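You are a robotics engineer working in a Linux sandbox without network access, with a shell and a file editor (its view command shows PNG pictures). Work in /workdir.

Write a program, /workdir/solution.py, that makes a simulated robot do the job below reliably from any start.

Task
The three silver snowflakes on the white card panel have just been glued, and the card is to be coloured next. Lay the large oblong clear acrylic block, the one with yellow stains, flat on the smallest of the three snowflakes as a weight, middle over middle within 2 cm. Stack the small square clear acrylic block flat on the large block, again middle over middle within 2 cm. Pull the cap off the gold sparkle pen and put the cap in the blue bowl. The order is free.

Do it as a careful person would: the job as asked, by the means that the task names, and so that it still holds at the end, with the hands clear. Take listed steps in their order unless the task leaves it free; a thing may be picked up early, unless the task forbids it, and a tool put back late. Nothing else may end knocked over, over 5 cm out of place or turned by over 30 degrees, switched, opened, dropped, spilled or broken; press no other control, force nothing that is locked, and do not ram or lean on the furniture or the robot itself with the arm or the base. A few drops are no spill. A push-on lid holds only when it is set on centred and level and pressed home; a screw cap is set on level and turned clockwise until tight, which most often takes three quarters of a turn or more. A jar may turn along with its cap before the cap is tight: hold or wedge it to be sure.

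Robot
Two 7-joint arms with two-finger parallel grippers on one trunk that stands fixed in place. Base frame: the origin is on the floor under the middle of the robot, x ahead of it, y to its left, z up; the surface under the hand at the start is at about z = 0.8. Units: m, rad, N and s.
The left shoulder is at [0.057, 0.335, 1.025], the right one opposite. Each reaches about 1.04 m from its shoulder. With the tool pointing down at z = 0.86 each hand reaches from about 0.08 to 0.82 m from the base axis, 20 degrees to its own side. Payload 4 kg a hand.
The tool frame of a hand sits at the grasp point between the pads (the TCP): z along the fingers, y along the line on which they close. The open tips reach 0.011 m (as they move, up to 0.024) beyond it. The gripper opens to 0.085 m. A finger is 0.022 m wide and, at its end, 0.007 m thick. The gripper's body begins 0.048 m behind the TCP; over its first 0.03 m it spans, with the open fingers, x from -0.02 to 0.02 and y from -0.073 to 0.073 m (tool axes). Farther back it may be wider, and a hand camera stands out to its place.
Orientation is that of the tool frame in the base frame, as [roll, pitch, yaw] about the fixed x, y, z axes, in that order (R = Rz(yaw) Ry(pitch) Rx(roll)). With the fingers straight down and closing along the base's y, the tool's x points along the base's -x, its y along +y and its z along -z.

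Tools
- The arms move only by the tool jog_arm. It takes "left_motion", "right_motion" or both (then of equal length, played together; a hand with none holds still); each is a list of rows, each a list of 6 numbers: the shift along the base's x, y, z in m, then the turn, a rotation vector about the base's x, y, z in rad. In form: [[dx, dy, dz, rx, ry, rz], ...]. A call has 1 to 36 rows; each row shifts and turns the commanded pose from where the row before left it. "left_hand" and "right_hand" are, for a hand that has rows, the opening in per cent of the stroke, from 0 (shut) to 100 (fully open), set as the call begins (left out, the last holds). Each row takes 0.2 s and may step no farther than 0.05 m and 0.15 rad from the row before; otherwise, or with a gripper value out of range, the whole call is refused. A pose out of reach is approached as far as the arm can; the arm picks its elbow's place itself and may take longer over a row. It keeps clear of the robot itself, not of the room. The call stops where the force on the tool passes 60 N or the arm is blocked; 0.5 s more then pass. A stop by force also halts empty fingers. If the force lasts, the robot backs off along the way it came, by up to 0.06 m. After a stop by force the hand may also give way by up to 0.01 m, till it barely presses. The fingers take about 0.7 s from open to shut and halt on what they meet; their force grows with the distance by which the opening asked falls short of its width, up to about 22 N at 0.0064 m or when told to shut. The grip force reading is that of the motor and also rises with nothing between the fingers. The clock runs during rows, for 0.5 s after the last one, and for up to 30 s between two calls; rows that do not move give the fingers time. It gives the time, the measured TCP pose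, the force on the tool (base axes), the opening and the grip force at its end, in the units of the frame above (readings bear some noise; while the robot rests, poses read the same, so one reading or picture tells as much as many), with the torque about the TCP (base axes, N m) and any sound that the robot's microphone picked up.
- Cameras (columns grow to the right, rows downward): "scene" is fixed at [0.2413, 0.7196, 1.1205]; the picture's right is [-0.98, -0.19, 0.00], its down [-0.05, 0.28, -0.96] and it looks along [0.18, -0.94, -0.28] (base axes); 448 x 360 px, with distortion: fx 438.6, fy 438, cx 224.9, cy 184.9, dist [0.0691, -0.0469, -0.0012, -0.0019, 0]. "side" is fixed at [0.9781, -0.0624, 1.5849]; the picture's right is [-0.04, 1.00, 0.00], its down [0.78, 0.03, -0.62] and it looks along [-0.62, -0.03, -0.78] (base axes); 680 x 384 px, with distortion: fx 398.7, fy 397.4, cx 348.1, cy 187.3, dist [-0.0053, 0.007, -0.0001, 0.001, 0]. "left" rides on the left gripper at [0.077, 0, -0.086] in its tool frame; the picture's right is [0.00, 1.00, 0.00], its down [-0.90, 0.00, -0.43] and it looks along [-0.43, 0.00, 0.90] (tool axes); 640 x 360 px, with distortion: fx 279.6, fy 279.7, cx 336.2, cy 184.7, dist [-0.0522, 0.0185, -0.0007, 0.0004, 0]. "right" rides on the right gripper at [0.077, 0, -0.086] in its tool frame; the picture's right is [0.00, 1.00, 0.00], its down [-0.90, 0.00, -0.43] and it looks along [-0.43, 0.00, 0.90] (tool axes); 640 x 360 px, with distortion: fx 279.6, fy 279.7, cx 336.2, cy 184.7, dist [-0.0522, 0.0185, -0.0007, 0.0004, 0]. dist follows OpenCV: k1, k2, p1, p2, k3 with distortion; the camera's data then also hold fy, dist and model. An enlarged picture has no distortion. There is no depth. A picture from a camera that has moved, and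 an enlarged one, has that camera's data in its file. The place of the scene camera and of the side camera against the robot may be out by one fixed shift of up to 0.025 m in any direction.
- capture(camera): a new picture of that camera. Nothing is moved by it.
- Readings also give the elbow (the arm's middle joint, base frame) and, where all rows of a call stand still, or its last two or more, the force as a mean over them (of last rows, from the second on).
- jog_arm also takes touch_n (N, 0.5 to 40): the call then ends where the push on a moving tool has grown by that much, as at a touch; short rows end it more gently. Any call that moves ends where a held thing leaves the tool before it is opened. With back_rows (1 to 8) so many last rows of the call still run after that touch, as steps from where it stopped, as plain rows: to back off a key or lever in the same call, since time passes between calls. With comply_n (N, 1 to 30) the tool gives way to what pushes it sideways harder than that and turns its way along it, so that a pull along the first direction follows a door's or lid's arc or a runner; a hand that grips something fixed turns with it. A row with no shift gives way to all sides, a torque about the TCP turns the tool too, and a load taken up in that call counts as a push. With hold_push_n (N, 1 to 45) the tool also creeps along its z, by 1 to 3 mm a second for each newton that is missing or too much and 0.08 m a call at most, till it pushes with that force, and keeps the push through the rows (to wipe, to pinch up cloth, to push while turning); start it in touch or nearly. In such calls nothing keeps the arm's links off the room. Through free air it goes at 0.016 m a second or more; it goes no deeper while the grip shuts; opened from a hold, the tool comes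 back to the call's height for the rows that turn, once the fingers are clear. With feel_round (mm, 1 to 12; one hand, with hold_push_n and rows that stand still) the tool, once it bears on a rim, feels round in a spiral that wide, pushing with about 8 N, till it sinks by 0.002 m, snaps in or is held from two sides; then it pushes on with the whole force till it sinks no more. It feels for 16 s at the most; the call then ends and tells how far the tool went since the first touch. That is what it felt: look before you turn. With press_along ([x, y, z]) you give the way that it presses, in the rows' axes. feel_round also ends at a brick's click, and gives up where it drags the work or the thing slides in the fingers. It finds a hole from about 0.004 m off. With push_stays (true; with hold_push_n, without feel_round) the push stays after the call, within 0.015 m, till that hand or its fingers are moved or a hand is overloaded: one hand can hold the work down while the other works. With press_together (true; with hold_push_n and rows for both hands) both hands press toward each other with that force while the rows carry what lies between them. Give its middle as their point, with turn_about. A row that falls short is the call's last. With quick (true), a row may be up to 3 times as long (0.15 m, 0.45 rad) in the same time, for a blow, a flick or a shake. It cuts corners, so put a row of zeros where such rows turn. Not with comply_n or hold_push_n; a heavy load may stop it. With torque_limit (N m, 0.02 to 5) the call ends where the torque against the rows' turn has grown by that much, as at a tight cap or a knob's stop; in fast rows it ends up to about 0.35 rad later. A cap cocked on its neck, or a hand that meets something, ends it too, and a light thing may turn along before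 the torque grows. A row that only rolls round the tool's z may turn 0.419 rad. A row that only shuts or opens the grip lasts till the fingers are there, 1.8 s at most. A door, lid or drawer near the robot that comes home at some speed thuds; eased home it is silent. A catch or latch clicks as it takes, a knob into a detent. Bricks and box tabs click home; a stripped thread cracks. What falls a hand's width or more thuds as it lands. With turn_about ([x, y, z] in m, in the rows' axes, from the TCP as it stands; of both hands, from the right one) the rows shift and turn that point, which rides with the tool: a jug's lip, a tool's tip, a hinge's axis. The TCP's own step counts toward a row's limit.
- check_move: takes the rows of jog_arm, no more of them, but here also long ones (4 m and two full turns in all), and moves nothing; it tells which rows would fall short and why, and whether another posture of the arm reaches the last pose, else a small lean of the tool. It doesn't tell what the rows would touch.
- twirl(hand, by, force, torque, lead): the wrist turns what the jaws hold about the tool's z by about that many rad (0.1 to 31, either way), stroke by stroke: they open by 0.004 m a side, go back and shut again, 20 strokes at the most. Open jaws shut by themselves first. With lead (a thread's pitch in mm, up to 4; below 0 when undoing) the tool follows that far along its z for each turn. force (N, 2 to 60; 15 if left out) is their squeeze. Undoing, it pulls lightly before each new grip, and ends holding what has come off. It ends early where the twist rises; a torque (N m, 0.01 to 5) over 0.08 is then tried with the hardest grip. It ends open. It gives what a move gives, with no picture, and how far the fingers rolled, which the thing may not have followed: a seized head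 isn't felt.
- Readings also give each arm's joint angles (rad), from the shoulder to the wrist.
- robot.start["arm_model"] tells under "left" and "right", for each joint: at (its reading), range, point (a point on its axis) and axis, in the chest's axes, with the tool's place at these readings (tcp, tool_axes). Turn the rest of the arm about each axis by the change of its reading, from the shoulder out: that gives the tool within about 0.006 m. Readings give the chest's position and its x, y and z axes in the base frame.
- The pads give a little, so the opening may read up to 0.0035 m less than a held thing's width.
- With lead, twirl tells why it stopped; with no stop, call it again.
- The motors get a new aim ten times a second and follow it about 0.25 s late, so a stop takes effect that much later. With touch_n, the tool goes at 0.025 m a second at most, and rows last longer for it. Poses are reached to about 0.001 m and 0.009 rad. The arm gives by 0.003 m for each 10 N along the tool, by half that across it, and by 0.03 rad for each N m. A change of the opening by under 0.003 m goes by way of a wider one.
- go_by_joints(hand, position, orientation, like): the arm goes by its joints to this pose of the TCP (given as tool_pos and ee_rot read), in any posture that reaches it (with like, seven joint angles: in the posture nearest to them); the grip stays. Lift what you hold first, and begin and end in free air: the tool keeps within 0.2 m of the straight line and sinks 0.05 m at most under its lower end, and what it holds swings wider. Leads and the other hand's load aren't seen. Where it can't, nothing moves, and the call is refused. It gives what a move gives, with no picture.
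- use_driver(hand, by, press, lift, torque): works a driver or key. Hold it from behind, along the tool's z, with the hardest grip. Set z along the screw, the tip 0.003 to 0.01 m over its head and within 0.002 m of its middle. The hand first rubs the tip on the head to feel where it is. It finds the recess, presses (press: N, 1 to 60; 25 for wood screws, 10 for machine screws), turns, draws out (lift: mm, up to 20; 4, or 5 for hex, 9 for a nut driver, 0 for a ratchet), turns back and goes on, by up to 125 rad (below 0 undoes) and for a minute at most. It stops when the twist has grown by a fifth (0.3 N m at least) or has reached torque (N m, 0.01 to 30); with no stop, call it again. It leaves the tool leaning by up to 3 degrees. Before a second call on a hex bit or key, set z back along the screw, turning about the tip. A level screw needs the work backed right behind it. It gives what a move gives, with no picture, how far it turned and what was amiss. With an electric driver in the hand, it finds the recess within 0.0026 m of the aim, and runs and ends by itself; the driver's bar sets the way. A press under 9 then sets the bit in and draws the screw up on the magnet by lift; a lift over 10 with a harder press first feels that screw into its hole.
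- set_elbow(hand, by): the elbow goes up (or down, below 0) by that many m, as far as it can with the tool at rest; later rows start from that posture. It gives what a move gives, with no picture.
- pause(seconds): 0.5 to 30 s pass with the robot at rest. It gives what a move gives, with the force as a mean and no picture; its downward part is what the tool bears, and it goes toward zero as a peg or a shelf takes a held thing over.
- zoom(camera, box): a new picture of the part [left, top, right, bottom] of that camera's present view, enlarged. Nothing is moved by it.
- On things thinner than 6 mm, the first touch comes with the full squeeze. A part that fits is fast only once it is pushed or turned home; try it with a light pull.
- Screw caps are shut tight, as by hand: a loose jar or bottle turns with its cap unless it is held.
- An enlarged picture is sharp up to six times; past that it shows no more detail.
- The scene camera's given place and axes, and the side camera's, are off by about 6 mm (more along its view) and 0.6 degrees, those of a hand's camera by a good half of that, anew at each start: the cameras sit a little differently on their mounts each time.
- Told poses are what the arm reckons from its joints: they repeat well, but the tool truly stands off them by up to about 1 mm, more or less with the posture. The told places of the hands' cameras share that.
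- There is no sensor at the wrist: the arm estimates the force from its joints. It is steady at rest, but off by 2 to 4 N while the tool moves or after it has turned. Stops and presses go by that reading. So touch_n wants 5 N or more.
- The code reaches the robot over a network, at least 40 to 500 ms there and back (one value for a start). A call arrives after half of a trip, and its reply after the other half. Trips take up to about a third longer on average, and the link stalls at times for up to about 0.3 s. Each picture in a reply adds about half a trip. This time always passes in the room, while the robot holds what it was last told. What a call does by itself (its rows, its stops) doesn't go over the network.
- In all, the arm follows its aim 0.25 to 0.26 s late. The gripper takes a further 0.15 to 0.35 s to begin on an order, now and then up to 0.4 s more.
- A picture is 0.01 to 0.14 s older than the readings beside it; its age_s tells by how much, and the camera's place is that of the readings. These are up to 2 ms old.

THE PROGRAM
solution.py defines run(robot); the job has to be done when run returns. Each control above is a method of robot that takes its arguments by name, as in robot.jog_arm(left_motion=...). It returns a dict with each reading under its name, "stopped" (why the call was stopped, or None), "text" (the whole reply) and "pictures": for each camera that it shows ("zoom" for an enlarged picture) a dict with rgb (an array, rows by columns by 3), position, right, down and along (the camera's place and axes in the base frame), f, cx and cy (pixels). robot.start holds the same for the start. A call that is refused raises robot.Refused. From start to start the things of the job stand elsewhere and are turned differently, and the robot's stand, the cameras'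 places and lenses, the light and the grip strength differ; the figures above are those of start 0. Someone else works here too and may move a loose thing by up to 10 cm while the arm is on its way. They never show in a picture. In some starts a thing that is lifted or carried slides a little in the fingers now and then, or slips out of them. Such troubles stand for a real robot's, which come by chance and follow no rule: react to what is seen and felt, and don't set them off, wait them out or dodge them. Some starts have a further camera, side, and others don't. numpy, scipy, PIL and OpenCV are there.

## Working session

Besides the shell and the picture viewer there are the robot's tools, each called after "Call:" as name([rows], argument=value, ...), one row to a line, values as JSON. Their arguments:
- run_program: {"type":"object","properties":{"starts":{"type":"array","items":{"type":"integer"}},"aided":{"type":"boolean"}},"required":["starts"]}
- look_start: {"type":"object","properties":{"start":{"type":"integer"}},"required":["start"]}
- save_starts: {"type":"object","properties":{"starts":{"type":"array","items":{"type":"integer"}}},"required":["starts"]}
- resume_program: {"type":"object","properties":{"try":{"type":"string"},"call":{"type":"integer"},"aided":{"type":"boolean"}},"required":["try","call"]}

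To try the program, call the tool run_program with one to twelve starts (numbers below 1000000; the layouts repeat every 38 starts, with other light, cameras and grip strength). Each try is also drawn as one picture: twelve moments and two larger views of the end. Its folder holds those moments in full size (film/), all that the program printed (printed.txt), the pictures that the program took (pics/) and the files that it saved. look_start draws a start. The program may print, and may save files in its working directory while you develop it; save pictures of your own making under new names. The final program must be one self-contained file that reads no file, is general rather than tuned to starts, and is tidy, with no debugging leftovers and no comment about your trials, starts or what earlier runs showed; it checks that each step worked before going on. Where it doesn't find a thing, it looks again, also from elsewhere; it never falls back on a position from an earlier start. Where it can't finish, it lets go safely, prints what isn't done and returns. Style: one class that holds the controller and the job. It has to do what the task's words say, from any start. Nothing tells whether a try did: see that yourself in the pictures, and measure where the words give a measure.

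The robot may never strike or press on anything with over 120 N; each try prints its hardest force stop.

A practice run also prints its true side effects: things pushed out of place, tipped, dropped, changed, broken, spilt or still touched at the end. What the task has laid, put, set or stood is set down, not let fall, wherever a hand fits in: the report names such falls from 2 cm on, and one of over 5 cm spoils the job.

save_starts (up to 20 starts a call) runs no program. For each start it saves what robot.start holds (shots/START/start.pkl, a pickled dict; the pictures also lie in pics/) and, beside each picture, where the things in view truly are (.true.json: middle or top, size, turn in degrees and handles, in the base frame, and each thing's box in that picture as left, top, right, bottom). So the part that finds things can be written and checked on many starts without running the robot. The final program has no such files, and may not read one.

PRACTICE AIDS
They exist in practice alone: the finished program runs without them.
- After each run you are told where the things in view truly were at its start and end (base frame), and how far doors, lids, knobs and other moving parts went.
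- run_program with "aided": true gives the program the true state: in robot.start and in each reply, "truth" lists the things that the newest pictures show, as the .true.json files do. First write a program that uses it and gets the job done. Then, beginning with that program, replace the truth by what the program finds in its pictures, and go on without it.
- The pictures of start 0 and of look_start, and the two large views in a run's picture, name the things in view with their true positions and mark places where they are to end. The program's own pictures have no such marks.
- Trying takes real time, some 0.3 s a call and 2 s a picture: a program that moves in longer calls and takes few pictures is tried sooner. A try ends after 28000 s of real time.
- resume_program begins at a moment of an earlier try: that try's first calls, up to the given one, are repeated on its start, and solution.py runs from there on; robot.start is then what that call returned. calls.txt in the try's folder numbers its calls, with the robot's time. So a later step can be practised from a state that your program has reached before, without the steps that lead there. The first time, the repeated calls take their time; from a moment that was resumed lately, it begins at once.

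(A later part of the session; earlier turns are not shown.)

```bash
cd /workdir && cmp solution.py runs/021_start417/solution.py && echo "same as tested"; grep -nE "open\(|pickle|truth|import |print\(|#" solution.py; grep -c "^class " solution.py; cat runs/019_*/printed.txt runs/020_*/printed.txt runs/021_*/printed.txt | sort | uniq -c; grep -l Slipped runs/019_*/printed.txt runs/020_*/printed.txt runs/021_*/printed.txt | wc -l
```

```text
same as tested
6:import itertools
7:from collections import namedtuple
8:from functools import partial
10:import cv2
11:import numpy as np
12:from scipy.spatial.transform import Rotation
19:LEAN = np.radians(28)  # the hand camera then looks straight down
20:PEN_LEAN = np.radians(33)  # leaves room between two hands that face each other
21:PAD_AHEAD = 0.0035  # from the TCP to the part of the leaning pads that grips a flat thing
22:ROOM = 0.016  # how much wider than a thing the fingers open round it
23:PEEK = 0.045  # the least opening that lets the camera see the ground beside a thin thing
30:CARRY = 0.047  # just over the bowl's rim, so that a thing that slips does not fall far
34:STANDPOINTS = [(-0.04, 0.0), (-0.04, 0.06), (-0.03, -0.06)]  # ahead and aside of a spot
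38:SYMMETRY = {"large": 180, "small": 90, "pen": 180, "cap": 180}  # degrees
40:BARREL_GRIP, CAP_GRIP, PULL = -0.033, 0.076, 0.06  # along the pen, from the middle of its barrel
43:LIKELY = 0.75  # the share of a sure score that makes a match worth a closer look
89:    # ---- The arms
180:    # ---- Pictures
270:    # ---- The things
388:        top[..., 1] = np.maximum(top[..., 1] - 2 * off_hue, 0.2)  # white is no more gold than blue is
485:    # ---- Searching
558:    # ---- Picking and placing
628:            print(f"Slipped out of the {hand} hand: {name}")
716:    # ---- The pen
749:    # ---- The job
765:            print(f"Broke off a step: {trouble!r}")
780:        print("Not done: " + "; ".join(missing) if missing else "Done.")
1
     28 Done.
      2 Slipped out of the left hand: cap
      7 Slipped out of the left hand: large
      3 Slipped out of the left hand: small
      1 Slipped out of the right hand: cap
      2 Slipped out of the right hand: small
9
```

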